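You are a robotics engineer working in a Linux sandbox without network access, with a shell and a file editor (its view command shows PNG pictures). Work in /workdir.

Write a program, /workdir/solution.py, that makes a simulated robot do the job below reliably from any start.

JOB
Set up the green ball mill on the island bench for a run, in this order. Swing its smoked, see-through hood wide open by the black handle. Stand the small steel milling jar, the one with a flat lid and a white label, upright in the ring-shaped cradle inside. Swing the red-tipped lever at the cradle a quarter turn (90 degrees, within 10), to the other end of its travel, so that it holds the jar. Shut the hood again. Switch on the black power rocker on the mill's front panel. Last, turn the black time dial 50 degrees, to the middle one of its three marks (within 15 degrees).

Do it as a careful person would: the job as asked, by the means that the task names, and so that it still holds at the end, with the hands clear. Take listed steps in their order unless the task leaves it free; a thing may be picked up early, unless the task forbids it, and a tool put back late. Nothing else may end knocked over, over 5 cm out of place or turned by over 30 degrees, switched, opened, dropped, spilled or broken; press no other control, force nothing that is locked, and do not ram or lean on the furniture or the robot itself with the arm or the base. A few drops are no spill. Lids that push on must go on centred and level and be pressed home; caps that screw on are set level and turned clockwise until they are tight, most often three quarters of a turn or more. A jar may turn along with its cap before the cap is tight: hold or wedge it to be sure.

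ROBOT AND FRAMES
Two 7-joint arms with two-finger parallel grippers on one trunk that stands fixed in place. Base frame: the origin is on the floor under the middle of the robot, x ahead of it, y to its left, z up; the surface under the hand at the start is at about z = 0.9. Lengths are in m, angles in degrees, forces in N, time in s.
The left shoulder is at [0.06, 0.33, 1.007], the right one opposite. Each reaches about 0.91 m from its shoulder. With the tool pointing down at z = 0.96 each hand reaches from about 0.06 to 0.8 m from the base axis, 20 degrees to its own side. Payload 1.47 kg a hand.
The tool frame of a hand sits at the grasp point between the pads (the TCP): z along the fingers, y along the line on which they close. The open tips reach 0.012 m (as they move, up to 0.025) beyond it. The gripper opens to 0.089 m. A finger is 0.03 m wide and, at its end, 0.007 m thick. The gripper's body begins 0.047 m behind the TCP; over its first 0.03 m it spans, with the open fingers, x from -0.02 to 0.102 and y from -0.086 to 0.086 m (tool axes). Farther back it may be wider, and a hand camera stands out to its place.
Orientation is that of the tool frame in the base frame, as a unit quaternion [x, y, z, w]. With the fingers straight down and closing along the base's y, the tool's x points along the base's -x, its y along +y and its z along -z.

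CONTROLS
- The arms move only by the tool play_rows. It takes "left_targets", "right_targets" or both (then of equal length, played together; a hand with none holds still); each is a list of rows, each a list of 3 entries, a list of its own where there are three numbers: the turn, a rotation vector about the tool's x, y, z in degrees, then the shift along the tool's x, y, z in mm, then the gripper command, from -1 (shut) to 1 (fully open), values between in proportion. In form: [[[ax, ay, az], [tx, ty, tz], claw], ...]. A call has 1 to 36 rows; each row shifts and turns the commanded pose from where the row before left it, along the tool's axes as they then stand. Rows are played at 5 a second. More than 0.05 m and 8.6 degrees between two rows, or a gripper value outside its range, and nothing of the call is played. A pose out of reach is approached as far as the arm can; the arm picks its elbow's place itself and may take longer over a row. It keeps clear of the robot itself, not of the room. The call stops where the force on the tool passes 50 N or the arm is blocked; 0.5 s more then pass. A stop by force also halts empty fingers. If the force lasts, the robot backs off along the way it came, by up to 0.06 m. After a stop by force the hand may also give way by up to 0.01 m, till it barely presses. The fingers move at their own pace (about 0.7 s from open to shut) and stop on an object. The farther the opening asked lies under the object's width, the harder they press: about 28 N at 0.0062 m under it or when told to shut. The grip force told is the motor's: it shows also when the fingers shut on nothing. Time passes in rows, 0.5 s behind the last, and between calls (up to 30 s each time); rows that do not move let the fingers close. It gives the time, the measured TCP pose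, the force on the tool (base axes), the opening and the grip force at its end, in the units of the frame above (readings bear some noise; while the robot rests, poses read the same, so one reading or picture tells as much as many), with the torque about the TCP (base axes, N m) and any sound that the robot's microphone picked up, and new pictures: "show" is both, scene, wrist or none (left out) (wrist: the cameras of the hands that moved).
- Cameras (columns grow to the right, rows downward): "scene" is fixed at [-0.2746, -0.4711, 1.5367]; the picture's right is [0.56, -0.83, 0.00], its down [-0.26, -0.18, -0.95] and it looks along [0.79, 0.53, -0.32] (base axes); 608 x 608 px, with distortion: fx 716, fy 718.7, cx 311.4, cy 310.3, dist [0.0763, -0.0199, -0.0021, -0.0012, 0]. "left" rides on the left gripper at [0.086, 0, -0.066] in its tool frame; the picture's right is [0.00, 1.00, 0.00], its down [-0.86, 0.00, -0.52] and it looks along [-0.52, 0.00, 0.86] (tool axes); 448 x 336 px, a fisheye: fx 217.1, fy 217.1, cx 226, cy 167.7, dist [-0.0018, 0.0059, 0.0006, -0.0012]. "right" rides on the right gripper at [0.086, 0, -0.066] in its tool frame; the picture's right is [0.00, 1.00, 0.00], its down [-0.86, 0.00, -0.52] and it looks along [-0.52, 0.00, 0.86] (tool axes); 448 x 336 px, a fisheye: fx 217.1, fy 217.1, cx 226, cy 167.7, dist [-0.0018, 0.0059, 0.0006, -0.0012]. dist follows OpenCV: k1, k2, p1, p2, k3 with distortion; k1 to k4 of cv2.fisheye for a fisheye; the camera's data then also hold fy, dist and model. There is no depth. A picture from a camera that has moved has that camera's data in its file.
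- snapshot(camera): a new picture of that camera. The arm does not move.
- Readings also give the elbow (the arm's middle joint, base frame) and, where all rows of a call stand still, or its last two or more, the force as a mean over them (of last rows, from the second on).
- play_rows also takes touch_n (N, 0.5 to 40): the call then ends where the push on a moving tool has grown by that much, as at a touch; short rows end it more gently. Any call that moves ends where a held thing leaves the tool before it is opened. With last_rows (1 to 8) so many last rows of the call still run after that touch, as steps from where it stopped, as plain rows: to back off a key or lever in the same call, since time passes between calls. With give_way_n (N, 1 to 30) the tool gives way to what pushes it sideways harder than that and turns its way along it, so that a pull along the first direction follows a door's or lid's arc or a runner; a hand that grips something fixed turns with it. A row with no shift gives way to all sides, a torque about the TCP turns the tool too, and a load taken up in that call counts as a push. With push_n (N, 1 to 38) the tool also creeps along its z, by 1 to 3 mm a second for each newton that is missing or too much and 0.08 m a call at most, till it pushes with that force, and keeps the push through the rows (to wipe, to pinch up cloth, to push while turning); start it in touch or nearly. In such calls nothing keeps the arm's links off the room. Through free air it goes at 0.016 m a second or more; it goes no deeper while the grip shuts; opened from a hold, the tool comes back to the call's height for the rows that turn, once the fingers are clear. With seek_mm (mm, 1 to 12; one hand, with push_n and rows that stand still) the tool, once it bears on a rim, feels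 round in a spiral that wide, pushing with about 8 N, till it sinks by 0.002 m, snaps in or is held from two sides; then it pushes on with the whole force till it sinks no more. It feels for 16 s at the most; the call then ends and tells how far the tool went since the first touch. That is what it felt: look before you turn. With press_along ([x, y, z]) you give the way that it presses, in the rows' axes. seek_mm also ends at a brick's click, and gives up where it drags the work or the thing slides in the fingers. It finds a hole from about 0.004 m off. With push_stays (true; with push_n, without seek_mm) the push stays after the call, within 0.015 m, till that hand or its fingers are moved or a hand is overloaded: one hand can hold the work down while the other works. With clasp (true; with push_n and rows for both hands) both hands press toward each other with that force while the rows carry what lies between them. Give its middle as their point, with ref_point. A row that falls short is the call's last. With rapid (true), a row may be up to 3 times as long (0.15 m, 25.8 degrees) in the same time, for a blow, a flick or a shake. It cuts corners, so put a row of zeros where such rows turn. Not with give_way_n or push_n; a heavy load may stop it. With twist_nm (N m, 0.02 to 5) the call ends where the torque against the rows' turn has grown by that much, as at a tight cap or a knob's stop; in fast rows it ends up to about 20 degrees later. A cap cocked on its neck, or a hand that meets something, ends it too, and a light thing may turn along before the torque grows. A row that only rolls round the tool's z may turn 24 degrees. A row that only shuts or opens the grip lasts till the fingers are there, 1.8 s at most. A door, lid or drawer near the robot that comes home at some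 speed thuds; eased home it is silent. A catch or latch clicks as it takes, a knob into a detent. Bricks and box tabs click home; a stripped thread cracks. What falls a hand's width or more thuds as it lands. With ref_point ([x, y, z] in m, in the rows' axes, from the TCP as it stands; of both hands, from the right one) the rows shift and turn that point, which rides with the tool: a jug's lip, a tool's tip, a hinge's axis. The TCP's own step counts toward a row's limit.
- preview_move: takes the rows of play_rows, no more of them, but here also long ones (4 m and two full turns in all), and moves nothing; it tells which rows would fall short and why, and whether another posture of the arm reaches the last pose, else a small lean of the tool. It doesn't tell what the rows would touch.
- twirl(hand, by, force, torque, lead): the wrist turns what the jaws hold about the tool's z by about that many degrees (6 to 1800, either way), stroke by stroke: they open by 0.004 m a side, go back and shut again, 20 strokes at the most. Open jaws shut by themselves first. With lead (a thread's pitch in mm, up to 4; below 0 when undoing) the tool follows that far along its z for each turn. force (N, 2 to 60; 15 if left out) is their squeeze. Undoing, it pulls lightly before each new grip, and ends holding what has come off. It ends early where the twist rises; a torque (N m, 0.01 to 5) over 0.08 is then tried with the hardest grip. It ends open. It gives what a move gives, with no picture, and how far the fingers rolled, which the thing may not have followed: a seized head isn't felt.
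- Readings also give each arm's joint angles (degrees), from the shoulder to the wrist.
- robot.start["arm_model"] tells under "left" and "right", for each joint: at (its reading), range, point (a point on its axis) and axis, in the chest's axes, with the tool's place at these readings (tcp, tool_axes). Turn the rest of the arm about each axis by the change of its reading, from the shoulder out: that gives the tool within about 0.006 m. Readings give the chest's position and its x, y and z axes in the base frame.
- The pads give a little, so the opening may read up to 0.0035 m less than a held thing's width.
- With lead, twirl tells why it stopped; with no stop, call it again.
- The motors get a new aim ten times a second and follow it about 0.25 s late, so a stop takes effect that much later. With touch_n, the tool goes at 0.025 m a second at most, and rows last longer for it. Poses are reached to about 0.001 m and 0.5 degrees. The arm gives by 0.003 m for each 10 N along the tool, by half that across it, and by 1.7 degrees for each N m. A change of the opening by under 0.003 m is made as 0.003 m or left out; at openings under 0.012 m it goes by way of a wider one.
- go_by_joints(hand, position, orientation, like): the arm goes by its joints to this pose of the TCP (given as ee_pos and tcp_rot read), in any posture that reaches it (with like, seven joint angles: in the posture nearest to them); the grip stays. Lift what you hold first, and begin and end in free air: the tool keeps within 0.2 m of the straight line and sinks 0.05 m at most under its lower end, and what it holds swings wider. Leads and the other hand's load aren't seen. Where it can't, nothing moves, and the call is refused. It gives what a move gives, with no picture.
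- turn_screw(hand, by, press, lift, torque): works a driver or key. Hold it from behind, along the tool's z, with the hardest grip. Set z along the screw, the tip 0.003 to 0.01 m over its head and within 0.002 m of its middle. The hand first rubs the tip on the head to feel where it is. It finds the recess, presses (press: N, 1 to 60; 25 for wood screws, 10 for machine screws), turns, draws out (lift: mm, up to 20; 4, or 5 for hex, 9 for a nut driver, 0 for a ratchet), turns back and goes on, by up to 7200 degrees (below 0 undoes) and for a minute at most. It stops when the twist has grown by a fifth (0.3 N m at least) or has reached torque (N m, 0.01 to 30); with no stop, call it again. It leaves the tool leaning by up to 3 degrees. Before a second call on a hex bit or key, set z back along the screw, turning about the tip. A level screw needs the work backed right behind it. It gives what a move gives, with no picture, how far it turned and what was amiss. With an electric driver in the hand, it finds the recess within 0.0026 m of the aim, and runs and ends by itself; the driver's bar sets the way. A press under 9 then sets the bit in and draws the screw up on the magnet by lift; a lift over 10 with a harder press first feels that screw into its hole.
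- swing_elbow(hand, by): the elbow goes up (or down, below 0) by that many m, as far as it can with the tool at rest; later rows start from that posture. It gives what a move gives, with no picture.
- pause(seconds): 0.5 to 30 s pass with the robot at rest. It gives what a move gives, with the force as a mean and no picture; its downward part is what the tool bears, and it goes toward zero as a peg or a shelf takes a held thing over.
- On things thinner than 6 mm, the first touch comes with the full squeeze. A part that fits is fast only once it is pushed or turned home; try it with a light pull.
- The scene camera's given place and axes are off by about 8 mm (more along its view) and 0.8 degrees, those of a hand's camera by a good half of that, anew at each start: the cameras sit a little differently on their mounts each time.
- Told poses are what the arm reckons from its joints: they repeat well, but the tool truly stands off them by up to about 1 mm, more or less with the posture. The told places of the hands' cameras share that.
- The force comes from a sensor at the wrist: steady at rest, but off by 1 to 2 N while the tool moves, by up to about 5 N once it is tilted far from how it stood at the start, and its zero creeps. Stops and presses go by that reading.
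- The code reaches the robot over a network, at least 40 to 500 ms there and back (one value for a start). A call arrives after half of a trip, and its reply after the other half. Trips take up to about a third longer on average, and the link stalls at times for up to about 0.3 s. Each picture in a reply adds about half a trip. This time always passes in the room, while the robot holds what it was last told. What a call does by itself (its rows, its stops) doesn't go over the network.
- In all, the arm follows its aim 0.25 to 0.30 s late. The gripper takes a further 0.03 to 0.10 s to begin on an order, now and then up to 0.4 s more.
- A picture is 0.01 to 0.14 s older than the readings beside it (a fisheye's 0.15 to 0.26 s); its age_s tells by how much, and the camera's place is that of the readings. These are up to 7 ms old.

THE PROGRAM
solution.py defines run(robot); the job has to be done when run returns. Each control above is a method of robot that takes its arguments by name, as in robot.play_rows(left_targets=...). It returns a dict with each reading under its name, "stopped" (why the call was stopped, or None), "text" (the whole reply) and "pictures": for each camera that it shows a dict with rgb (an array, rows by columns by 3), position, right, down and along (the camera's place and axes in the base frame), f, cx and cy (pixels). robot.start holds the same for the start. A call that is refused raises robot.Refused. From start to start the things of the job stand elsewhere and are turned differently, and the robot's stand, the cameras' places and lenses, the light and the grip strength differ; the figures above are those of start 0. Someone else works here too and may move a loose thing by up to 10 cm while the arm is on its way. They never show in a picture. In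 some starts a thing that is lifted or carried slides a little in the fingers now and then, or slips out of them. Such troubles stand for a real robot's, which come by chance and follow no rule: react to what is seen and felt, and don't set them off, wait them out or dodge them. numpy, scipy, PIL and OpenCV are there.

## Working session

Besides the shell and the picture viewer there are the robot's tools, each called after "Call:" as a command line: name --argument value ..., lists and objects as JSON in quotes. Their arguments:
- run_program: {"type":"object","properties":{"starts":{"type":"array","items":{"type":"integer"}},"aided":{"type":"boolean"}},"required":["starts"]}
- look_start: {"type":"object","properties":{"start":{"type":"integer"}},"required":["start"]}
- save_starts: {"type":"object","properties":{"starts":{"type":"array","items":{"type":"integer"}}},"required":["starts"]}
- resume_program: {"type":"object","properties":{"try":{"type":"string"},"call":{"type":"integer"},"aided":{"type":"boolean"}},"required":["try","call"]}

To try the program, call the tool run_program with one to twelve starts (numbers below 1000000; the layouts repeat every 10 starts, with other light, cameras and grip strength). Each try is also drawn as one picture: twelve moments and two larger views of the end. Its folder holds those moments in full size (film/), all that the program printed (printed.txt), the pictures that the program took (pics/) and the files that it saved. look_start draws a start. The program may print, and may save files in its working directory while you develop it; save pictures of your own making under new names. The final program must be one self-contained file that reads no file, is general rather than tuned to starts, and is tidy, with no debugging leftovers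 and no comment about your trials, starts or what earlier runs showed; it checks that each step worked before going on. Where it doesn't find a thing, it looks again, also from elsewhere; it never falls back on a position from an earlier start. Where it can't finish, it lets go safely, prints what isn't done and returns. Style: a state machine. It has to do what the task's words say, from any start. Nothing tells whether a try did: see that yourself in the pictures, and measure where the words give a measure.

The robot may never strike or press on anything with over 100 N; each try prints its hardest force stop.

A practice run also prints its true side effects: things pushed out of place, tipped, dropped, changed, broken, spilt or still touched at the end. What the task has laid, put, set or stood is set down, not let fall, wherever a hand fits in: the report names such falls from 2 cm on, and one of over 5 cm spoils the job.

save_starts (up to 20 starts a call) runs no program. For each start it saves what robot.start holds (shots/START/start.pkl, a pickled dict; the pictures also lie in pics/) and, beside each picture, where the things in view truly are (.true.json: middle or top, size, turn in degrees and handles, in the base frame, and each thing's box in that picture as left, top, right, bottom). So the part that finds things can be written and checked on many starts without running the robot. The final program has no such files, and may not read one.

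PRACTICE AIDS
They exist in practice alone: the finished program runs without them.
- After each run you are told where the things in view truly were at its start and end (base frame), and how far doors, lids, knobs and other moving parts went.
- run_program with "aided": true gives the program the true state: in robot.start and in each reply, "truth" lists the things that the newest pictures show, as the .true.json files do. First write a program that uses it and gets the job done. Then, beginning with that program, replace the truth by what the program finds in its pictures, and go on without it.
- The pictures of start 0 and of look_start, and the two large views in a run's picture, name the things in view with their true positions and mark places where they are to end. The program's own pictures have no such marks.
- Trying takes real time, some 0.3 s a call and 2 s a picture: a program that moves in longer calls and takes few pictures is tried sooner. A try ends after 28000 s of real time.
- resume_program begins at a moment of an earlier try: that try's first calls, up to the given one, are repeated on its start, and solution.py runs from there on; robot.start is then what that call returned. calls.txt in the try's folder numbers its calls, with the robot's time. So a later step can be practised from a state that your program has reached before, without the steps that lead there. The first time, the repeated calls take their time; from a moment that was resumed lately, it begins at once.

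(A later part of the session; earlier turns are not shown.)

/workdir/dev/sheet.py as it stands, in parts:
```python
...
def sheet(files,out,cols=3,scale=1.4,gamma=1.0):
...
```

```bash
cd /workdir && cat dev/fit0.py && cat dev/e4.py && cat dev/t2.py && cat dev/ov.py dev/sheet.py tools_truth.py
```

```text
import sys; sys.path.insert(0,'dev')
from cam import *
from scipy.ndimage import map_coordinates, gaussian_filter1d
# geometry vector
G0=dict(slope=30.6,dw=0.0045,du=0.06,dv0=-0.0115,dv1=0.0145,pw=-0.001,pu=0.202,pv0=-0.058,pv1=0.054,su=0.172,sv=0.006,sw=0.004,sr=0.0125)
def panel(G,u,v,w):
    a=np.radians(G['slope']); O=np.array([-0.263,0,-0.062])
    return O+np.multiply.outer(u,[0,-1.,0])+np.multiply.outer(v,[np.sin(a),0,np.cos(a)])+np.multiply.outer(w,[-np.cos(a),0,np.sin(a)])
def model(G):
    pts=[];out=[];grp=[]
    def rect(u0,u1,v0,v1,w,nu,nv,sgn,g):
        for k,(a,b,n,o) in enumerate([((u0,v0),(u1,v0),nu,(0,-1)),((u0,v1),(u1,v1),nu,(0,1)),((u0,v0),(u0,v1),nv,(-1,0)),((u1,v0),(u1,v1),nv,(1,0))]):
            for t in np.linspace(0,1,n+2)[1:-1]:
                pts.append((a[0]+t*(b[0]-a[0]),a[1]+t*(b[1]-a[1]),w)); out.append((sgn*o[0],sgn*o[1],0)); grp.append(g*4+k)
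    rect(-G['du'],G['du'],G['dv0'],G['dv1'],G['dw'],20,5,-1,0)
    rect(-G['pu'],G['pu'],G['pv0'],G['pv1'],G['pw'],40,12,1,1)
    for t in np.linspace(0,2*np.pi,16,endpoint=False):
        pts.append((G['su']+G['sr']*np.cos(t),G['sv']+G['sr']*np.sin(t),G['sw'])); out.append((-np.cos(t),-np.sin(t),0)); grp.append(8)
    pts=np.array(pts);out=np.array(out); tan=np.c_[-out[:,1],out[:,0],out[:,2]]
    X=panel(G,*pts.T)
    return X,panel(G,*(pts+out).T)-X,panel(G,*(pts+tan).T)-X,np.array(grp)
def free(uv):
    x=np.abs(uv[:,0]-226);y=uv[:,1]
    return (np.hypot(uv[:,0]-226,y-168)<225)&(uv[:,0]>4)&(uv[:,0]<443)&(y>4)&(y<285)&~((y>195)&(x>58)&(x<112+(y-195)*0.6))
def edges(v,X,B,T,m,reach):
    uv=v.project(X,m); t=v.project(X+1e-3*T,m)-uv; b=v.project(X+1e-3*B,m)-uv
    n=np.c_[-t[:,1],t[:,0]]; n/=np.linalg.norm(n,axis=1)[:,None]; n*=np.sign((n*b).sum(1))[:,None]
    s=np.arange(-reach-1,reach+1.01,0.25); g=v.rgb[...,1].astype(float)
    tt=np.c_[-n[:,1],n[:,0]]
    pr=np.mean([map_coordinates(g,(uv[:,None]+n[:,None]*s[None,:,None]+k*tt[:,None]).transpose(2,0,1)[::-1],order=1) for k in(-1,0,1)],0)
    d=gaussian_filter1d(pr,3,axis=1,order=1,mode='nearest')*4
    i=d[:,4:-4].argmax(1)+4; r=np.arange(len(i)); a,bb,c=d[r,i-1],d[r,i],d[r,i+1]
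    off=s[i]+0.25*0.5*(a-c)/np.minimum(a-2*bb+c,-1e-6)
    ok=free(uv)&(bb>3)&(bb>=a)&(bb>=c)
    return uv+n*off[:,None],n,ok
if __name__=='__main__':
    L=pickle.load(open('runs/002_start0/log.pkl','rb'))
    V=[View(l['pic']) for l in L if l['cam']=='right']
    P=np.array([0.722,-0.09,1.04])
    keys=list(G0)
    x=np.r_[-0.001,0,-0.008,-0.001,-0.007,-0.005,0,0,[G0[k] for k in keys]]
    for reach in (5,3,2,2):
        G=dict(zip(keys,x[8:])); X,B,T,grp=model(G); E=[edges(v,X+P,B,T,x[:6],reach) for v in V]
        def res(x):
            X=model(dict(zip(keys,x[8:])))[0]+P
            return np.concatenate([(((v.c+(v.project(X,x[:6])-v.c)*(1+x[7])-e)*n).sum(1)-x[6])[ok] for v,(e,n,ok) in zip(V,E)]+[[x[7]*1]])
        r=least_squares(res,x,loss='soft_l1',f_scale=0.3,x_scale='jac'); x=r.x
        print(reach,len(r.fun),np.median(np.abs(r.fun)),x[:8],{k:round(float(a),4) for k,a in zip(keys,x[8:])})
    ims=[]
    for v,(e,n,ok) in zip(V,E):
        rr=(((v.project(X+P,x[:6])-e)*n).sum(1)-x[6])
        print([round(float(np.median(rr[ok&(grp==g)])),2) if (ok&(grp==g)).any() else None for g in range(9)])
def hood_pose(P,ang,pitch,back=0.,yaw=12):
    R=aim(pitch,0,-90)@rot([0,1,0],-yaw); bar=P+rot([0,1,0],ang)@[-0.25,-0.005,0.06]
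    return bar-(0.012+back)*R[:,2],R
def lever_pose(P,ang,up=0.,gap=0.):
    R=aim(25,45,0); pv=P+[-0.122,-0.05,0.065]
    Rz=rot([0,0,-1],ang); n=Rz@[0,1,0]
    face=pv+Rz@[-0.05,-0.0075-gap,0.0]
    lead=0.007*abs(n@R[:,1])+0.010*np.tan(np.radians(25))*abs(n@[.707,.707,0])
    edge=face-n*lead+[0,0,up]
    return edge-R@[-0.015,0,0.025],R
def pan(P,u,v,w):
    a=np.radians(31); return P+[-0.263,-u,-0.062]+v*np.array([np.sin(a),0,np.cos(a)])+w*np.array([-np.cos(a),0,np.sin(a)])
def tr(rep,*names):
    print([(t['name'],t.get('now')) for t in rep['truth'] if 'mill' in t['name']])
def run(robot):
    b=Bot(robot); h='right'
    P=np.array([0.722,-0.09,1.04])
    b.move(h,P+[-0.19,-0.06,0.14],aim(40,30,0),claw=-1); b.snap(h,'lever')
    b.move(h,*lever_pose(P,0,0.03,0.012))
    b.move(h,*lever_pose(P,0,0.0,0.012),step=0.01); b.snap(h,'lever')
    for a0,a1 in ((-5,15),(15,45),(45,80)):
        rep=b.play(h,b.rows(h,[lever_pose(P,a) for a in np.arange(a0+5,a1+1,5)]),'lever'); tr(b.snap(h,'lever'))
    rep=b.play(h,b.rows(h,[lever_pose(P,a) for a in np.arange(82,101,2)]),'lever',touch_n=8); print(rep['text'][-300:]); print(lever_pose(P,90)[0]); tr(b.snap(h,'lever'))
    b.move(h,*lever_pose(P,90,0.005,0.02),step=0.01)
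    b.move(h,P+[-0.19,-0.03,0.14],aim(40,20,0)); tr(b.snap(h,'lever'))
    b.move(h,P+[-0.16,-0.0,0.28],aim(30,0,-70),claw=-0.4)
    b.move(h,*hood_pose(P,80,30,0.05)); b.snap(h,'hood')
    b.move(h,*hood_pose(P,80,30,0.0),step=0.01); b.grip(h,-1); b.snap(h,'hood')
    for a0,a1 in ((80,70),(70,40),(40,6)):
        rep=b.play(h,b.rows(h,[hood_pose(P,a,20+a/80*10) for a in np.arange(a0-2,a1-1,-2)]),'arc'); tr(b.snap(h,'hood'))
        if rep['stopped']: return
    rep=b.play(h,b.rows(h,[hood_pose(P,a,20) for a in np.arange(5,-3.1,-1)]),'home',touch_n=10); print(rep['text'][-300:]); print(hood_pose(P,0,20)[0]); tr(b.snap(h,'hood'))
    b.grip(h,-0.3); b.move(h,*hood_pose(P,0,20,0.06)); tr(b.snap(h,'hood'))
    R=aim(45,0,0); tip=lambda w: pan(P,-0.1,0.016,w)-R@[0.015,0,0.025]
    b.move(h,tip(0.07),R,claw=-1); b.snap(h,'rocker')
    b.move(h,tip(0.025),R); b.snap(h,'rocker')
    for w in np.arange(0.018,0.002,-0.002):
        rep=b.move(h,tip(w),R,tag=f'w{w:.3f}'); 
        if np.linalg.norm(rep['right_wrist_force'])>20: break
    print(rep.keys(),rep['text'][-300:])
    b.move(h,tip(0.025),R); b.snap(h,'rocker')
    b.move(h,tip(0.07),R); tr(b.snap(h,'rocker'))
    R=aim(31,0,0)
    b.move(h,pan(P,0.11,0,0.075),R,claw=0.1); b.snap(h,'dial')
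    b.move(h,pan(P,0.11,0,0.031),R,step=0.01); b.snap(h,'dial')
    b.grip(h,-1)
    for a in range(10,51,10):
        rep=b.move(h,pan(P,0.11,0,0.031),aim(31,0,a)); print(rep['text'][-100:]); tr(b.snap(h,'dial'))
    b.grip(h,0.1); b.move(h,pan(P,0.11,0,0.075),aim(31,0,50)); tr(b.snap(h,'dial'))
import sys; sys.path.insert(0,'dev')
from ov import *
m=np.array([-0.0024,0.0001,-0.0124,-0.0027,-0.001,-0.006])
P=np.array([0.722,-0.09,1.04])
L5=pickle.load(open('runs/005_start0/log.pkl','rb')); L4=pickle.load(open('runs/004_start0/log.pkl','rb')); L2=pickle.load(open('runs/002_start0/log.pkl','rb'))
J=np.array([0.424,0.217,0.9])
C=[circle(J+[0,0,0.058],0.022),circle(J+[0,0,0.046],0.022),circle(J,0.021)]
ims=[overlay(View(l['pic']),C,m,7,0.7,J+[0,0,0.03],(460,460)) for l in [L4[0],L4[1],L2[5]]]
ims.append(overlay(View(L2[-1]['pic']),[],m,8,0.7,J+[0,0,0.03],(460,460)))
for s in (3,4):
    d=pickle.load(open(f'shots/{s}/start.pkl','rb')); from tools_truth import truth
    ims.append(overlay(View(d['pictures']['scene']),[],m,8,0.7,np.array(truth(s)['milling jar']['centre']),(460,460)))
R=[l for l in L5 if l['tag']=='rocker']; 
ims+= [overlay(View(l['pic']),[],m,7,0.7,np.array([0.38,0.245,0.921]),(460,460)) for l in R[1:3]]
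def pan(u,v,w):
    a=np.radians(31); return P+[-0.263,-u,-0.062]+v*np.array([np.sin(a),0,np.cos(a)])+w*np.array([-np.cos(a),0,np.sin(a)])
U=np.array([0,-1,0]);W=pan(0,1,0)-pan(0,0,0)
C=[circle(pan(0.11,0,0.022),0.012,24,U,W),circle(pan(0.11,0,0.002),0.012,24,U,W),np.r_[line(pan(-0.11,-0.009,0.011),pan(-0.09,-0.009,0.011),8),line(pan(-0.11,0.021,0.011),pan(-0.09,0.021,0.011),8),line(pan(-0.11,0.006,0.011),pan(-0.09,0.006,0.011),8)]]
D=[l for l in L5 if l['tag']=='dial']
ims+=[overlay(View(l['pic']),C,m,7,0.5,pan(0.11,0,0.01),(460,460)) for l in [D[0],D[-1],L2[4],L2[8]]]
ims+=[overlay(View(l['pic']),C,m,7,0.5,pan(-0.1,0,0.01),(460,460)) for l in [R[1],R[2],L2[5],D[0]]]
sheet(ims,'v/a.png',4,1)
import sys; sys.path.insert(0,'dev')
from cam import *
from sheet import sheet
def line(a,b,n=30): return np.linspace(np.array(a,float),np.array(b,float),n)
def circle(c,r,n=40,a=(1,0,0),b=(0,1,0)):
    t=np.linspace(0,2*np.pi,n); return np.array(c)+r*(np.outer(np.cos(t),a)+np.outer(np.sin(t),b))
def overlay(v,curves,m=np.zeros(6),S=3,gamma=0.6,crop=None,size=None):
    im=cv2.resize((255*(v.rgb[...,::-1]/255.)**gamma).astype(np.uint8),None,fx=S,fy=S,interpolation=cv2.INTER_CUBIC)
    cols=[(0,255,255),(255,0,255),(255,255,0),(0,255,0),(0,0,255)]
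    for k,c in enumerate(curves):
        for p in v.project(c,m if v.fish else np.zeros(6)):
            cv2.circle(im,tuple(int(round(a)) for a in (p+.5)*S-.5),1,cols[k%5],-1)
    if crop is not None:
        c=(v.project(crop,m if v.fish else np.zeros(6))*S).astype(int); w,h=size
        im=cv2.copyMakeBorder(im,h,h,w,w,0); c=np.clip(c,0,[v.rgb.shape[1]*S,v.rgb.shape[0]*S])
        im=im[c[1]+h-h//2:c[1]+h+h//2,c[0]+w-w//2:c[0]+w+w//2]
    return im
import sys,glob,numpy as np,cv2
def sheet(files,out,cols=3,scale=1.4,gamma=1.0):
    ims=[cv2.imread(f) if isinstance(f,str) else f for f in files]
    h=max(i.shape[0] for i in ims); w=max(i.shape[1] for i in ims)
    t=[]
    for f,i in zip(files,ims):
        c=np.zeros((h,w,3),np.uint8); c[:i.shape[0],:i.shape[1]]=i
        c=(255*(c/255.)**gamma).astype(np.uint8)
        c=cv2.resize(c,None,fx=scale,fy=scale,interpolation=cv2.INTER_CUBIC)
        if isinstance(f,str): cv2.putText(c,'/'.join(f.split('/')[-3::2])[-32:],(4,16),0,0.5,(0,255,255),1)
        t.append(c)
    while len(t)%cols: t.append(t[0]*0)
    cv2.imwrite(out,np.vstack([np.hstack(t[i:i+cols]) for i in range(0,len(t),cols)]))
if __name__=='__main__':
    sheet(sys.argv[5:],sys.argv[1],int(sys.argv[2]),float(sys.argv[3]),float(sys.argv[4]))
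import json,glob,pickle,numpy as np
def truth(s):
    T={}
    for c in ('scene','left','right'):
        for t in json.load(open(f'shots/{s}/pics/000_{c}.true.json'))['things']:
            T.setdefault(t['name'],t)
    return T
if __name__=='__main__':
  for s in range(20):
    T=truth(s); d=pickle.load(open(f'shots/{s}/start.pkl','rb'))
    print('--',s,'L',d['left_ee_pos'],'R',d['right_ee_pos'],'chest',d['chest position'],'cam',d['pictures']['scene']['position'],d['pictures']['scene']['along'],d['pictures']['scene']['f'],d['pictures']['left']['f'])
    for n in T:
        t=T[n]
        if 'mill' in n: print('   ',n,{k:v for k,v in t.items() if k not in('name','box','moves')})
    print('    others:',[(n,T[n]['centre']) for n in T if 'mill' not in n])
```

```bash
cd /workdir && sed -i "1s|.*|import sys; sys.path.insert(0,'dev'); sys.path.insert(0,'.')|" dev/t2.py && python3 dev/t2.py && echo ok; cat dev/e1.py dev/e2.py dev/e3.py; python3 tools_truth.py | head -24
```

```text
ok
def run(robot):
    import os; print(os.getcwd(), os.listdir('.'))
    b=Bot(robot)
    p,R=b.pose('left'); b.move('left',p+[0,0,0.13]); b.move('left',[0.27,0.42,1.36])
    ch=Chain(robot.start['arm_model']['right'],np.array(robot.start['chest position']))
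    R=aim(50,25,0); p=np.array([0.36,-0.15,1.15])
    q,ok=ch.ik(p+[0,-0.1,0.08],R,[20,-30,0,50,0,40,0]); print(q,ok)
    rep=b.joints('right',p+[0,-0.1,0.08],R,q); print(rep['text'])
    rep=b.move('right',p,R); print(rep['text'])
    rep=b.snap('right'); print(rep.keys()); print(rep['text']); b.snap('scene')
    for p,R in [([0.35,-0.09,1.08],aim(35,0,0)),([0.36,-0.04,1.04],aim(15,0,0)),([0.40,-0.18,1.05],aim(30,10,0)),([0.40,-0.0,1.06],aim(15,0,0)),
                ([0.38,-0.07,1.08],aim(15,0,45)),([0.40,-0.07,1.1],aim(15,0,90)),([0.43,-0.09,1.11],aim(15,0,90))]:
        b.move('right',p,R); b.snap('right')
    b.snap('scene')
def hood_pose(P,ang,pitch,back=0.,yaw=12):
    R=aim(pitch,0,-90)@rot([0,1,0],-yaw); bar=P+rot([0,1,0],ang)@[-0.25,-0.005,0.06]
    return bar-(0.012+back)*R[:,2],R
def run(robot):
    b=Bot(robot); h='right'
    P=np.array([t for t in robot.start['truth'] if t['name']=='mill hood'][0]['pivot'])
    p,R=b.pose('left'); b.move('left',p+[0,0,0.13]); b.move('left',[0.27,0.42,1.36])
    ch=Chain(robot.start['arm_model']['right'],np.array(robot.start['chest position']))
    R=aim(50,25,0); p=np.array([0.36,-0.25,1.23])
    q,ok=ch.ik(p,R,[20,-30,0,50,0,40,0])
    b.joints(h,p,R,q)
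    b.move(h,*hood_pose(P,0,20,0.06),claw=-0.2); b.snap(h)
    b.move(h,*hood_pose(P,0,20,0.0),step=0.01); b.snap(h)
    b.grip(h,-1); b.snap(h)
    for a0,a1 in ((0,4),(4,20),(20,40),(40,60),(60,76),(76,79)):
        rep=b.play(h,b.rows(h,[hood_pose(P,a,20+a/80*10) for a in np.arange(a0+2,a1+1.1,2)]),'arc')
        if rep['stopped']: return
    print(b.snap('scene')['truth'][0]); b.snap(h)
    b.grip(h,-0.4); b.snap(h)
    b.move(h,*hood_pose(P,80,30,0.06),step=0.015)
    b.move(h,P+[-0.22,-0.03,0.2],aim(35,15,-45),claw=1)
    for p,R in [([-0.22,-0.03,0.12],aim(40,20,0)),([-0.15,-0.01,0.11],aim(50,20,0)),([-0.19,0.02,0.07],aim(20,10,0)),([-0.2,-0.08,0.06],aim(15,30,0)),([-0.2,-0.02,0.07],aim(15,10,-60))]:
        b.move(h,P+p,R); rep=b.snap(h)
    print(rep['truth']); b.snap('scene')
def jar_pose(c,yaw,up=0.,back=0.,pitch=60):
    R=aim(pitch,yaw,0); return np.array(c)+[0,0,0.050+up]-(0.014+back)*R[:,2],R
def run(robot):
    b=Bot(robot); h='right'
    P=np.array([0.722,-0.09,1.04]); J=np.array([0.424,0.217,0.9]); C=np.array([0.6,-0.09,1.044])
    b.move(h,[0.38,0.0,1.13],aim(45,35,0),claw=1); b.snap(h,'j')
    b.move(h,[0.36,0.12,1.05],aim(45,45,0)); b.snap(h,'j')
    b.move(h,*jar_pose(J,50,0.02,0.05)); b.snap(h,'j'); b.snap('left'); b.snap('scene')
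    b.move(h,*jar_pose(J,50,0,0.025)); b.snap(h,'j')
    b.move(h,*jar_pose(J,50),step=0.01); b.snap(h,'j')
    b.grip(h,-1); b.snap(h,'held');b.snap('scene')
    b.move(h,*jar_pose(J,50,0.03),step=0.01); b.snap(h,'held')
    b.move(h,*jar_pose(J+[-0.03,-0.04,0],45,0.19)); b.snap(h,'held')
    b.move(h,*jar_pose(C+[-0.08,0.02,0],15,0.045)); b.snap(h,'held')
    b.move(h,*jar_pose(C,15,0.040)); b.snap(h,'held'); b.snap('scene')
    rep=b.move(h,*jar_pose(C,15,-0.004),step=0.005,touch_n=5); print(rep['text']); b.snap(h,'held')
    b.grip(h,0.25); b.snap(h,'in'); b.snap('scene')
    b.move(h,*jar_pose(C,15,0.02,0.03),step=0.01); rep=b.snap(h,'in')
    print([t for t in rep['truth'] if 'mill' in t['name']])
-- 0 L [0.3269, 0.3297, 1.2298] R [0.3266, -0.3299, 1.2292] chest [0.0001, 0.0, 1.0072] cam [-0.2746 -0.4711  1.5367] [ 0.7889  0.5272 -0.3158] 716.0 217.1
    mill hood {'centre': [0.612, -0.09, 1.103], 'handles': [[0.473, -0.09, 1.1]], 'axis': [0.0, 1.0, 0.0], 'pivot': [0.722, -0.09, 1.04], 'now': -0.0, 'shut_open': [0.0, 80.0]}
    milling jar {'centre': [0.424, 0.217, 0.929], 'size': [0.044, 0.044, 0.058], 'yaw': -30.0, 'tilt': 0, 'foot_top_z': [0.9, 0.958]}
    ball mill power switch {'centre': [0.456, 0.01, 0.987], 'handles': [[0.447, 0.01, 0.978]], 'axis': [0.0, 1.0, 0.0], 'pivot': [0.458, 0.01, 0.986], 'now': -7.0, 'shut_open': [-7.0, 7.0]}
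    ball mill time dial {'centre': [0.45, -0.2, 0.984], 'handles': [[0.448, -0.2, 0.985]], 'axis': [0.86, 0.0, -0.51], 'pivot': [0.459, -0.2, 0.978], 'now': -0.0, 'shut_open': [0.0, 100.0]}
    ball mill start button {'centre': [0.458, -0.262, 0.986], 'handles': [[0.455, -0.262, 0.988]], 'axis': [0.86, 0.0, -0.51], 'now': -0.0, 'shut_open': [0.0, 0.003]}
    others: [('pellet press pump handle', [0.519, 0.27, 1.182]), ('pellet press release valve', [0.456, 0.35, 0.957]), ('powder vial', [0.393, -0.33, 0.93]), ('stirring rod', [0.34, 0.35, 0.903]), ('pellet press ram', [0.6, 0.41, 1.016]), ('micro spatula', [0.36, -0.174, 0.901]), ('pellet die', [0.37, 0.6, 0.935]), ('lab balance tare button', [0.476, -0.63, 0.961]), ('balance pan', [0.596, -0.57, 0.993])]
-- 1 L [0.4341, 0.3307, 1.2296] R [0.3271, -0.3299, 1.2297] chest [-0.0, 0.0001, 1.0069] cam [ 0.3693 -1.184   1.4983] [-1.000e-04  9.721e-01 -2.344e-01] 812.4 217.1
    mill hood {'centre': [0.612, -0.14, 1.103], 'handles': [[0.473, -0.14, 1.1]], 'axis': [0.0, 1.0, 0.0], 'pivot': [0.722, -0.14, 1.04], 'now': -0.0, 'shut_open': [0.0, 80.0]}
    milling jar {'centre': [0.413, 0.159, 0.929], 'size': [0.044, 0.044, 0.058], 'yaw': 89.0, 'tilt': 0, 'foot_top_z': [0.9, 0.958]}
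    ball mill power switch {'centre': [0.456, -0.04, 0.987], 'handles': [[0.447, -0.04, 0.978]], 'axis': [0.0, 1.0, 0.0], 'pivot': [0.458, -0.04, 0.986], 'now': -7.0, 'shut_open': [-7.0, 7.0]}
    ball mill time dial {'centre': [0.45, -0.25, 0.984], 'handles': [[0.448, -0.25, 0.985]], 'axis': [0.86, 0.0, -0.51], 'pivot': [0.459, -0.25, 0.978], 'now': 0.0, 'shut_open': [0.0, 100.0]}
    ball mill start button {'centre': [0.458, -0.312, 0.986], 'handles': [[0.455, -0.312, 0.988]], 'axis': [0.86, 0.0, -0.51], 'now': -0.0, 'shut_open': [0.0, 0.003]}
    others: [('pellet press pump handle', [0.519, 0.22, 1.182]), ('pellet press ram', [0.6, 0.36, 1.016]), ('pellet press release valve', [0.456, 0.3, 0.957]), ('powder vial', [0.36, -0.488, 0.93]), ('stirring rod', [0.34, 0.3, 0.903]), ('micro spatula', [0.36, -0.224, 0.901]), ('pellet die', [0.37, 0.55, 0.935])]
-- 2 L [0.327, 0.3301, 1.2295] R [0.3268, -0.3299, 1.2298] chest [-0.0, -0.0002, 1.0071] cam [ 0.3455 -1.5429  1.6558] [ 0.0101  0.9624 -0.2716] 812.4 217.1
    mill hood {'centre': [0.562, -0.09, 1.103], 'handles': [[0.423, -0.09, 1.1]], 'axis': [0.0, 1.0, 0.0], 'pivot': [0.672, -0.09, 1.04], 'now': -0.0, 'shut_open': [0.0, 80.0]}
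    milling jar {'centre': [0.333, 0.063, 0.929], 'size': [0.044, 0.044, 0.058], 'yaw': 78.0, 'tilt': 0, 'foot_top_z': [0.9, 0.958]}
    ball mill power switch {'centre': [0.406, 0.01, 0.987], 'handles': [[0.397, 0.01, 0.978]], 'axis': [0.0, 1.0, 0.0], 'pivot': [0.408, 0.01, 0.986], 'now': -7.0, 'shut_open': [-7.0, 7.0]}
    ball mill time dial {'centre': [0.4, -0.2, 0.984], 'handles': [[0.398, -0.2, 0.985]], 'axis': [0.86, 0.0, -0.51], 'pivot': [0.409, -0.2, 0.978], 'now': -0.0, 'shut_open': [0.0, 100.0]}
    ball mill start button {'centre': [0.408, -0.262, 0.986], 'handles': [[0.405, -0.262, 0.988]], 'axis': [0.86, 0.0, -0.51], 'now': -0.0, 'shut_open': [0.0, 0.003]}
    others: [('pellet press pump handle', [0.469, 0.27, 1.182]), ('pellet press release valve', [0.406, 0.35, 0.957]), ('powder vial', [0.31, -0.402, 0.93]), ('pellet press ram', [0.55, 0.41, 1.016]), ('stirring rod', [0.29, 0.35, 0.903]), ('micro spatula', [0.31, -0.174, 0.901]), ('balance pan', [0.546, -0.57, 0.993]), ('pellet die', [0.32, 0.6, 0.935]), ('lab balance tare button', [0.426, -0.63, 0.961]), ('lab balance side door', [0.545, -0.671, 1.092])]
-- 3 L [0.4335, 0.3302, 1.2291] R [0.3272, -0.3307, 1.229] chest [0.0001, -0.0, 1.007] cam [ 0.4556 -0.8225  1.3571] [-0.177   0.9743 -0.1394] 623.8 217.1
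    mill hood {'centre': [0.562, -0.04, 1.103], 'handles': [[0.423, -0.04, 1.1]], 'axis': [0.0, 1.0, 0.0], 'pivot': [0.672, -0.04, 1.04], 'now': -0.0, 'shut_open': [0.0, 80.0]}
    milling jar {'centre': [0.328, 0.162, 0.929], 'size': [0.044, 0.044, 0.058], 'yaw': -78.0, 'tilt': 0, 'foot_top_z': [0.9, 0.958]}Traceback (most recent call last):
  File "/workdir/tools_truth.py", line 11, in <module>
    print('--',s,'L',d['left_ee_pos'],'R',d['right_ee_pos'],'chest',d['chest position'],'cam',d['pictures']['scene']['position'],d['pictures']['scene']['along'],d['pictures']['scene']['f'],d['pictures']['left']['f'])
    ~~~~~^^^^^^^^^^^^^^^^^^^^^^^^^^^^^^^^^^^^^^^^^^^^^^^^^^^^^^^^^^^^^^^^^^^^^^^^^^^^^^^^^^^^^^^^^^^^^^^^^^^^^^^^^^^^^^^^^^^^^^^^^^^^^^^^^^^^^^^^^^^^^^^^^^^^^^^^^^^^^^^^^^^^^^^^^^^^^^^^^^^^^^^^^^^^^^^^^^^^^^^^^^^^^^^
BrokenPipeError: [Errno 32] Broken pipe
```

View /workdir/v/a.png

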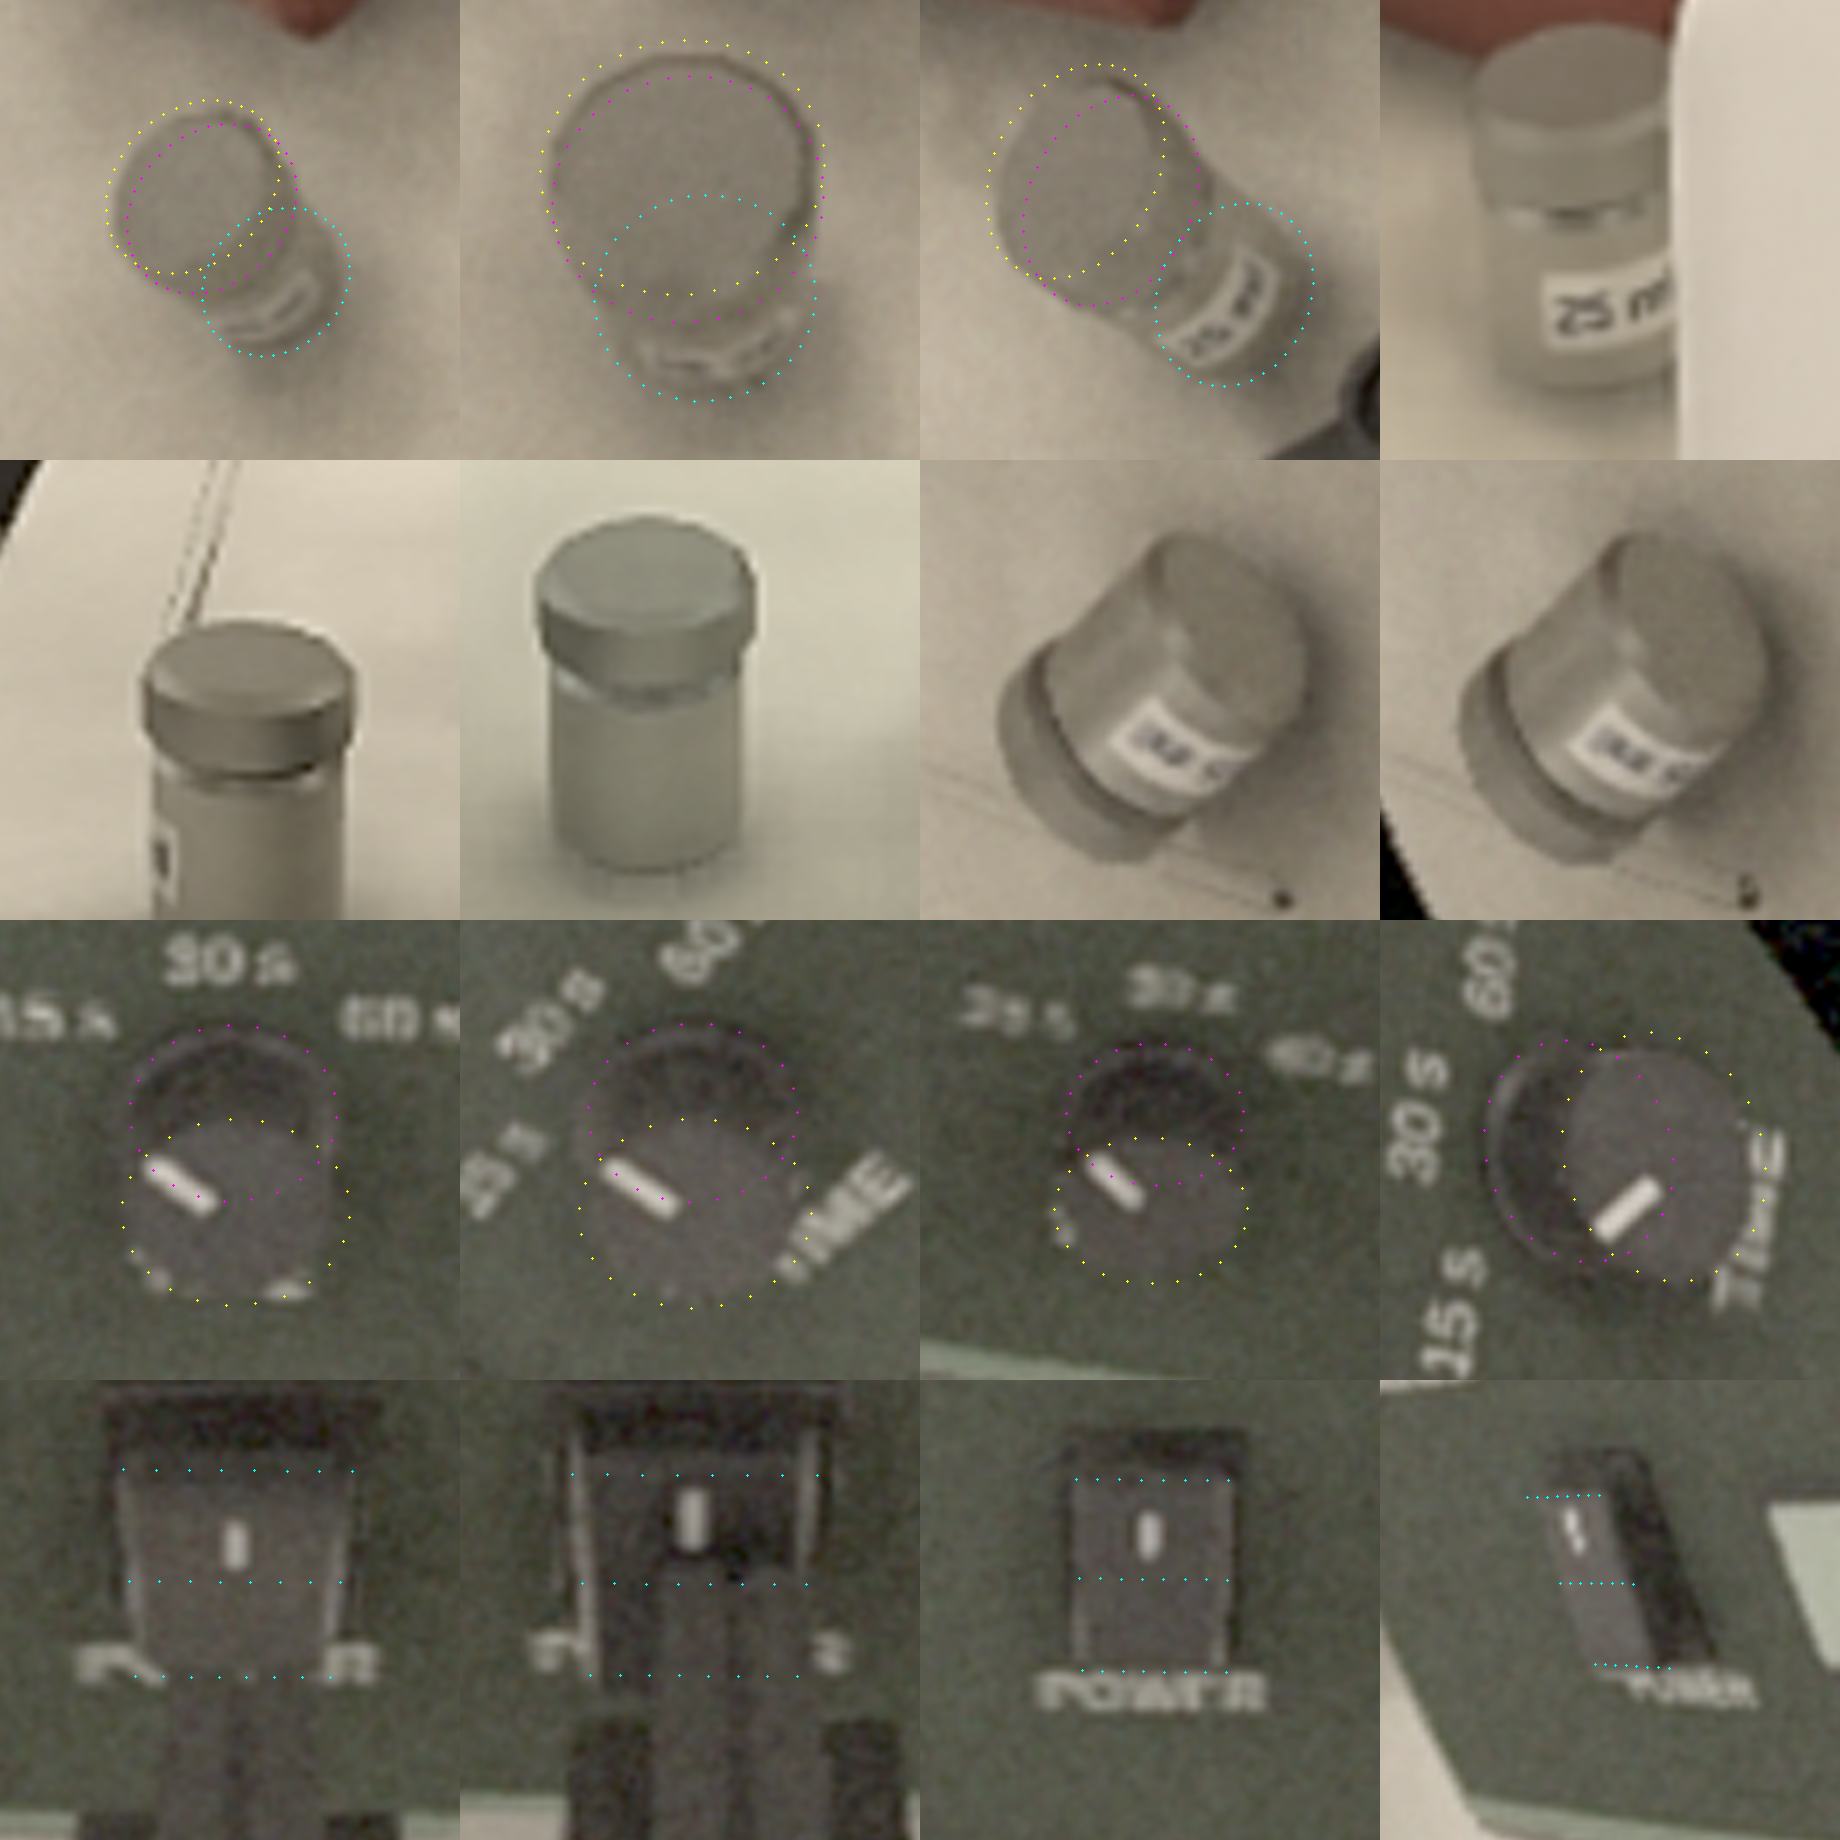

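```bash
cd /workdir && cat > dev/t4.py <<'E'
import sys; sys.path.insert(0,'dev'); sys.path.insert(0,'.')
from lib0 import *
for r in ('002','003','004','005'):
    L=pickle.load(open(f'runs/{r}_start0/log.pkl','rb'))
    for i,l in enumerate(L):
        s=l['state']; print(r,i,l['cam'],l['tag'],s['right_ee_pos'],'elb',s['right_elbow'],s['right_joint angles'])
d=pickle.load(open('shots/0/start.pkl','rb')); print(d['arm_model']['right']); print(d.keys())
E
python3 dev/t4.py; ls runs/005_start0; tail -5 runs/005_start0/printed.txt | cut -c1-300
```

```text
002 0 right  [0.359, -0.1495, 1.1499] elb [-0.1362, -0.411, 1.2161] [24.1, -55.5, 6.5, 145.8, 2.9, 49.6, 3.6]
002 1 scene  [0.359, -0.1495, 1.1499] elb [-0.1362, -0.411, 1.2161] [24.1, -55.5, 6.5, 145.8, 2.9, 49.6, 3.6]
002 2 right  [0.3504, -0.09, 1.0801] elb [-0.1851, -0.321, 1.1749] [6.5, -62.7, 43.7, 156.8, 2.8, 32.6, 44.5]
002 3 right  [0.3594, -0.0401, 1.0395] elb [-0.208, -0.2469, 1.106] [-6.9, -73.4, 72.1, 161.0, 3.5, 12.4, 66.7]
002 4 right  [0.3998, -0.1807, 1.0504] elb [-0.1659, -0.3512, 1.2002] [10.0, -59.0, 20.4, 175.0, -4.7, 4.0, 25.1]
002 5 right  [0.4011, 0.0004, 1.0596] elb [-0.1738, -0.188, 1.1251] [-20.5, -69.1, 74.5, 150.3, 3.8, 9.6, 64.5]
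002 6 right  [0.3799, -0.0707, 1.0801] elb [-0.2049, -0.235, 1.1029] [-9.7, -74.9, 67.5, 161.9, 23.0, 10.1, 87.8]
002 7 right  [0.4003, -0.0692, 1.1001] elb [-0.193, -0.2, 1.0951] [-17.2, -76.2, 69.6, 156.6, 41.2, 11.1, 115.5]
002 8 right  [0.43, -0.0907, 1.1107] elb [-0.1689, -0.19, 1.1371] [-21.0, -67.8, 67.0, 156.4, 40.7, 3.5, 109.8]
002 9 scene  [0.43, -0.0907, 1.1107] elb [-0.1689, -0.19, 1.1371] [-21.0, -67.8, 67.0, 156.4, 40.7, 3.5, 109.8]
003 0 right  [0.4051, -0.079, 1.1232] elb [-0.1212, -0.306, 1.2421] [4.1, -44.6, 44.3, 144.2, -48.3, 40.0, -1.8]
003 1 right  [0.4617, -0.0933, 1.1047] elb [-0.0871, -0.272, 1.2589] [-7.7, -38.3, 46.3, 142.5, -58.3, 31.1, 4.6]
003 2 right  [0.4614, -0.0934, 1.1046] elb [-0.0871, -0.272, 1.2589] [-7.6, -38.4, 46.3, 142.6, -58.3, 31.0, 4.5]
003 3 scene  [0.7233, -0.0933, 1.303] elb [0.2181, -0.286, 1.2558] [3.0, 25.2, 42.3, 59.6, -66.7, 65.3, -36.8]
003 4 right  [0.7233, -0.0933, 1.303] elb [0.2181, -0.286, 1.2558] [3.0, 25.2, 42.3, 59.6, -66.7, 65.3, -36.8]
003 5 right  [0.7233, -0.0935, 1.3031] elb [0.217, -0.287, 1.2559] [2.9, 25.0, 42.3, 59.6, -66.4, 65.4, -36.7]
003 6 right  [0.5019, -0.1204, 1.1603] elb [-0.056, -0.307, 1.28] [-0.8, -32.4, 24.2, 135.8, 19.6, 24.9, -8.3]
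003 7 right  [0.573, -0.0996, 1.1502] elb [0.041, -0.299, 1.302] [-9.7, -13.2, 31.6, 116.0, 7.7, 35.5, -0.7]
003 8 right  [0.5303, -0.0701, 1.1094] elb [-0.0349, -0.2079, 1.2621] [-34.4, -34.5, 63.9, 145.6, 8.5, -14.3, 25.3]
003 9 right  [0.523, -0.1707, 1.1002] elb [0.036, -0.3271, 1.3043] [-2.9, -14.8, 2.1, 152.9, -48.2, -42.3, 31.4]
003 10 right  [0.5221, -0.1097, 1.1095] elb [-0.043, -0.1971, 1.252] [-37.1, -39.0, 57.4, 152.8, -12.0, -25.0, -17.1]
003 11 scene  [0.5221, -0.1097, 1.1095] elb [-0.043, -0.1971, 1.252] [-37.1, -39.0, 57.4, 152.8, -12.0, -25.0, -17.1]
004 0 right j [0.3799, -0.0008, 1.1301] elb [-0.0979, -0.327, 1.2588] [9.5, -40.1, 33.2, 139.3, 25.6, 32.0, -6.5]
004 1 right j [0.3585, 0.1209, 1.051] elb [-0.0157, -0.2932, 1.292] [3.8, -20.4, 53.9, 136.1, 20.6, 12.7, -0.8]
004 2 right j [0.4031, 0.1919, 1.0247] elb [0.1621, -0.277, 1.281] [4.6, 15.7, 57.6, 107.1, -29.0, 37.3, 26.7]
004 3 left  [0.4031, 0.1919, 1.0247] elb [0.1621, -0.277, 1.281] [4.6, 15.7, 57.6, 107.1, -29.0, 37.3, 26.7]
004 4 scene  [0.4031, 0.1919, 1.0247] elb [0.1621, -0.277, 1.281] [4.6, 15.7, 57.6, 107.1, -29.0, 37.3, 26.7]
004 5 right j [0.4125, 0.2016, 0.9839] elb [0.1871, -0.266, 1.268] [9.8, 21.2, 52.1, 107.1, -36.1, 33.5, 31.5]
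004 6 right j [0.4193, 0.2123, 0.9627] elb [0.201, -0.254, 1.2581] [14.1, 24.9, 48.1, 105.2, -40.8, 32.7, 34.6]
004 7 right held [0.4198, 0.2118, 0.9623] elb [0.201, -0.2549, 1.258] [14.0, 24.9, 48.0, 105.4, -41.0, 32.4, 34.7]
004 8 scene  [0.4198, 0.2118, 0.9623] elb [0.201, -0.2549, 1.258] [14.0, 24.9, 48.0, 105.4, -41.0, 32.4, 34.7]
004 9 right held [0.4194, 0.211, 0.9912] elb [0.1939, -0.2612, 1.2642] [11.6, 23.0, 51.1, 103.8, -36.2, 35.3, 30.5]
004 10 right held [0.389, 0.1736, 1.1528] elb [0.1099, -0.2821, 1.2959] [3.2, 5.0, 58.7, 94.3, -14.9, 54.9, 21.3]
004 11 right held [0.5123, -0.0709, 1.1512] elb [0.021, -0.289, 1.2991] [-11.6, -17.1, 38.3, 111.6, 4.7, 52.5, 11.4]
004 12 right held [0.5936, -0.0931, 1.1459] elb [0.098, -0.3051, 1.3009] [-14.8, -2.0, 39.6, 101.0, -4.4, 50.8, 12.0]
004 13 scene  [0.5936, -0.0931, 1.1459] elb [0.098, -0.3051, 1.3009] [-14.8, -2.0, 39.6, 101.0, -4.4, 50.8, 12.0]
004 14 right held [0.5932, -0.0914, 1.1113] elb [0.098, -0.3051, 1.3009] [-14.3, -1.8, 39.5, 106.3, -6.0, 45.7, 13.4]
004 15 right in [0.5929, -0.0898, 1.1125] elb [0.0988, -0.3052, 1.3009] [-14.2, -1.8, 39.6, 106.2, -5.9, 45.6, 13.3]
004 16 scene  [0.5929, -0.0898, 1.1125] elb [0.0988, -0.3052, 1.3009] [-14.2, -1.8, 39.6, 106.2, -5.9, 45.6, 13.3]
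004 17 right in [0.579, -0.0986, 1.1507] elb [0.082, -0.302, 1.3031] [-14.2, -5.1, 38.1, 102.5, -2.0, 52.4, 10.7]
005 0 right lever [0.5321, -0.1504, 1.1798] elb [-0.029, -0.313, 1.291] [-0.9, -27.1, 16.8, 128.9, 34.2, 31.4, -34.3]
005 1 right lever [0.5381, -0.1787, 1.1287] elb [-0.0089, -0.369, 1.294] [22.8, -25.2, -10.1, 137.4, 73.5, 27.1, -90.2]
005 2 right lever [0.5373, -0.1612, 1.129] elb [-0.005, -0.367, 1.2951] [24.4, -24.6, -8.0, 137.3, 76.4, 23.6, -90.6]
005 3 right lever [0.5421, -0.1298, 1.1301] elb [0.0091, -0.3599, 1.299] [26.2, -21.5, -5.2, 134.7, 77.8, 20.7, -89.3]
005 4 right lever [0.5618, -0.1013, 1.1327] elb [0.036, -0.3471, 1.3029] [27.7, -15.7, -3.9, 129.3, 80.3, 18.9, -90.2]
005 5 right lever [0.5758, -0.0953, 1.1322] elb [0.0499, -0.3402, 1.3042] [27.6, -12.7, -4.5, 126.4, 80.8, 20.4, -90.9]
005 6 right lever [0.5318, -0.1203, 1.1798] elb [-0.033, -0.2869, 1.2871] [-9.7, -28.3, 30.0, 128.7, 23.9, 27.0, -12.8]
005 7 right hood [0.6846, -0.0827, 1.3269] elb [0.208, -0.3029, 1.264] [-8.0, 24.5, 63.5, 63.1, -75.5, 73.6, -34.3]
005 8 right hood [0.7269, -0.093, 1.3009] elb [0.233, -0.3009, 1.2471] [-5.5, 30.1, 59.9, 59.6, -78.5, 70.2, -34.4]
005 9 right hood [0.6868, -0.0934, 1.3] elb [0.187, -0.319, 1.276] [-16.7, 19.3, 63.4, 74.1, -71.9, 64.5, -29.3]
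005 10 right hood [0.5581, -0.094, 1.2522] elb [-0.0079, -0.2519, 1.2861] [-25.8, -25.3, 50.7, 112.7, -36.6, 36.6, -30.5]
005 11 right hood [0.4665, -0.0937, 1.1339] elb [-0.1082, -0.235, 1.2329] [-17.2, -46.3, 50.8, 141.1, -37.8, 25.5, -13.8]
005 12 right hood [0.4584, -0.094, 1.1055] elb [-0.121, -0.22, 1.2159] [-19.6, -50.6, 55.0, 145.5, -36.9, 21.5, -9.9]
005 13 right hood [0.4057, -0.0805, 1.1241] elb [-0.152, -0.266, 1.2061] [-6.3, -54.2, 50.7, 146.3, -32.1, 32.0, -13.4]
005 14 right rocker [0.379, 0.0106, 1.0351] elb [-0.121, -0.2361, 1.2239] [-13.9, -46.8, 64.6, 138.4, 11.4, 34.9, 45.8]
005 15 right rocker [0.4172, 0.01, 1.0112] elb [-0.0893, -0.215, 1.2369] [-22.6, -41.7, 70.5, 138.3, 10.1, 26.7, 45.6]
005 16 right rocker [0.4268, 0.0066, 1.0047] elb [-0.0799, -0.2092, 1.24] [-25.1, -40.5, 72.1, 138.0, 9.4, 25.7, 45.4]
005 17 right rocker [0.3801, 0.0096, 1.0351] elb [-0.12, -0.2379, 1.2249] [-13.5, -46.5, 64.2, 138.8, 11.1, 34.1, 46.1]
005 18 right dial [0.3941, -0.1995, 1.0168] elb [-0.1351, -0.4141, 1.2151] [23.5, -55.7, 1.0, 171.7, -70.2, 21.2, 82.3]
005 19 right dial [0.4328, -0.2009, 0.9941] elb [-0.0853, -0.3569, 1.266] [12.2, -39.8, 5.2, 163.5, -95.0, 12.6, 106.7]
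005 20 right dial [0.4325, -0.2002, 0.9944] elb [-0.084, -0.359, 1.2661] [12.8, -39.7, 4.5, 163.4, -94.9, 12.5, 116.0]
005 21 right dial [0.4326, -0.2004, 0.9943] elb [-0.0831, -0.3611, 1.2661] [13.5, -39.7, 3.6, 163.4, -95.6, 12.6, 126.5]
005 22 right dial [0.4326, -0.2004, 0.9941] elb [-0.083, -0.3639, 1.2661] [14.6, -39.7, 3.0, 163.5, -96.5, 13.5, 137.1]
005 23 right dial [0.4326, -0.2004, 0.9941] elb [-0.0821, -0.367, 1.2658] [15.3, -39.7, 2.5, 163.5, -95.8, 14.0, 146.5]
005 24 right dial [0.4326, -0.2005, 0.994] elb [-0.0811, -0.3691, 1.266] [16.0, -39.6, 1.9, 163.5, -95.8, 14.3, 156.2]
005 25 right dial [0.3946, -0.1986, 1.0153] elb [-0.1329, -0.4139, 1.218] [23.6, -55.1, 0.8, 171.5, -69.7, 21.1, 131.9]
{'at': [56.86, -39.06, -27.36, 99.39, -18.7, 115.23, -153.2], 'range': [[-175.0, 175.0], [-116.0, 118.0], [-175.0, 175.0], [-3.0, 181.0], [-175.0, 175.0], [-95.0, 178.0], [-175.0, 175.0]], 'point': [[0.06, -0.33, 0.0], [0.06, -0.33, 0.0], [-0.0409, -0.4846, 0.2275], [-0.0009, -0.4675, 0.2569], [0.2591, -0.364, 0.4691], [0.2591, -0.364, 0.4691], [0.3269, -0.3298, 0.372]], 'axis': [[0.0, 0.0, 1.0], [-0.8373, 0.5467, 0.0], [-0.3445, -0.5276, 0.7765], [-0.5485, 0.7844, 0.2896], [0.8079, 0.4079, 0.4254], [-0.4505, 0.8928, -0.0005], [-0.0005, -0.0008, -1.0]], 'slides': [False, False, False, False, False, False, False], 'tcp': [0.3268, -0.33, 0.2222], 'tool_axes': [[-1.0, 0.0005, 0.0005], [0.0005, 1.0, -0.0008], [-0.0005, -0.0008, -1.0]]}
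dict_keys(['stopped', 'text', 'time_s', 'left_ee_pos', 'left_tcp_rot', 'left_wrist_force', 'left_wrist_torque', 'left_width', 'left_grip_force', 'left_joint angles', 'left_elbow', 'right_ee_pos', 'right_tcp_rot', 'right_wrist_force', 'right_wrist_torque', 'right_width', 'right_grip_force', 'right_joint angles', 'right_elbow', 'chest position', 'chest axes', 'pictures', 'arm_model'])
calls.txt
film
film.png
log.pkl
pics
printed.txt
solution.py
heard: click
[('mill hood', -0.0), ('milling jar', None), ('mill cradle', None), ('mill jar clamp', 90.0), ('ball mill power switch', 7.0), ('ball mill time dial', 49.1), ('ball mill start button', -0.0), ('mill arm', -0.0001)]
grip right t 174.3 p [ 0.4326 -0.2005  0.994 ] z [ 0.857 -0.001 -0.515] F [0.8, 0.5, 0.4] T [-0.07, 0.17, -0.18] w 0.0484 g 0.1 q [15.9, -39.6, 1.8, 163.5, -95.8, 14.3, 156.4]   
move right t 175.6 p [ 0.3946 -0.1986  1.0153] z [ 0.853  0.005 -0.521] F [0.3, 0.1, -0.2] T [-0.03, 0.05, -0.13] w 0.0484 g 0.1 q [23.6, -55.1, 0.8, 171.5, -69.7, 21.1, 131.9]   
[('mill hood', -0.0), ('milling jar', None), ('mill cradle', None), ('mill jar clamp', 90.0), ('ball mill power switch', 7.0), ('ball mill time dial', 49.1), ('ball mill start button', -0.0), ('mill arm', -0.0001)]
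```

```bash
cd /workdir && cat > dev/t5.py <<'E'
import sys; sys.path.insert(0,'dev'); sys.path.insert(0,'.')
from ov import *
L={r:pickle.load(open(f'runs/{r}_start0/log.pkl','rb')) for r in ('002','003','004','005')}
def im(r,i): return np.asarray(L[r][i]['pic']['rgb'])[...,::-1].copy()
W=lambda r:[i for i,l in enumerate(L[r]) if l['cam']=='right']
ims=[im('002',W('002')[0]),im('002',W('002')[1]),im('003',0),im('003',W('003')[-5]),im('003',W('003')[-4]),im('004',W('004')[5]),im('004',W('004')[-4]),im('004',W('004')[-1]),im('005',6),im('005',7),im('005',13),im('005',17)]
sheet(ims,'v/b.png',3,1.35,0.75)
E
python3 dev/t5.py
```

```text
(no output)
```

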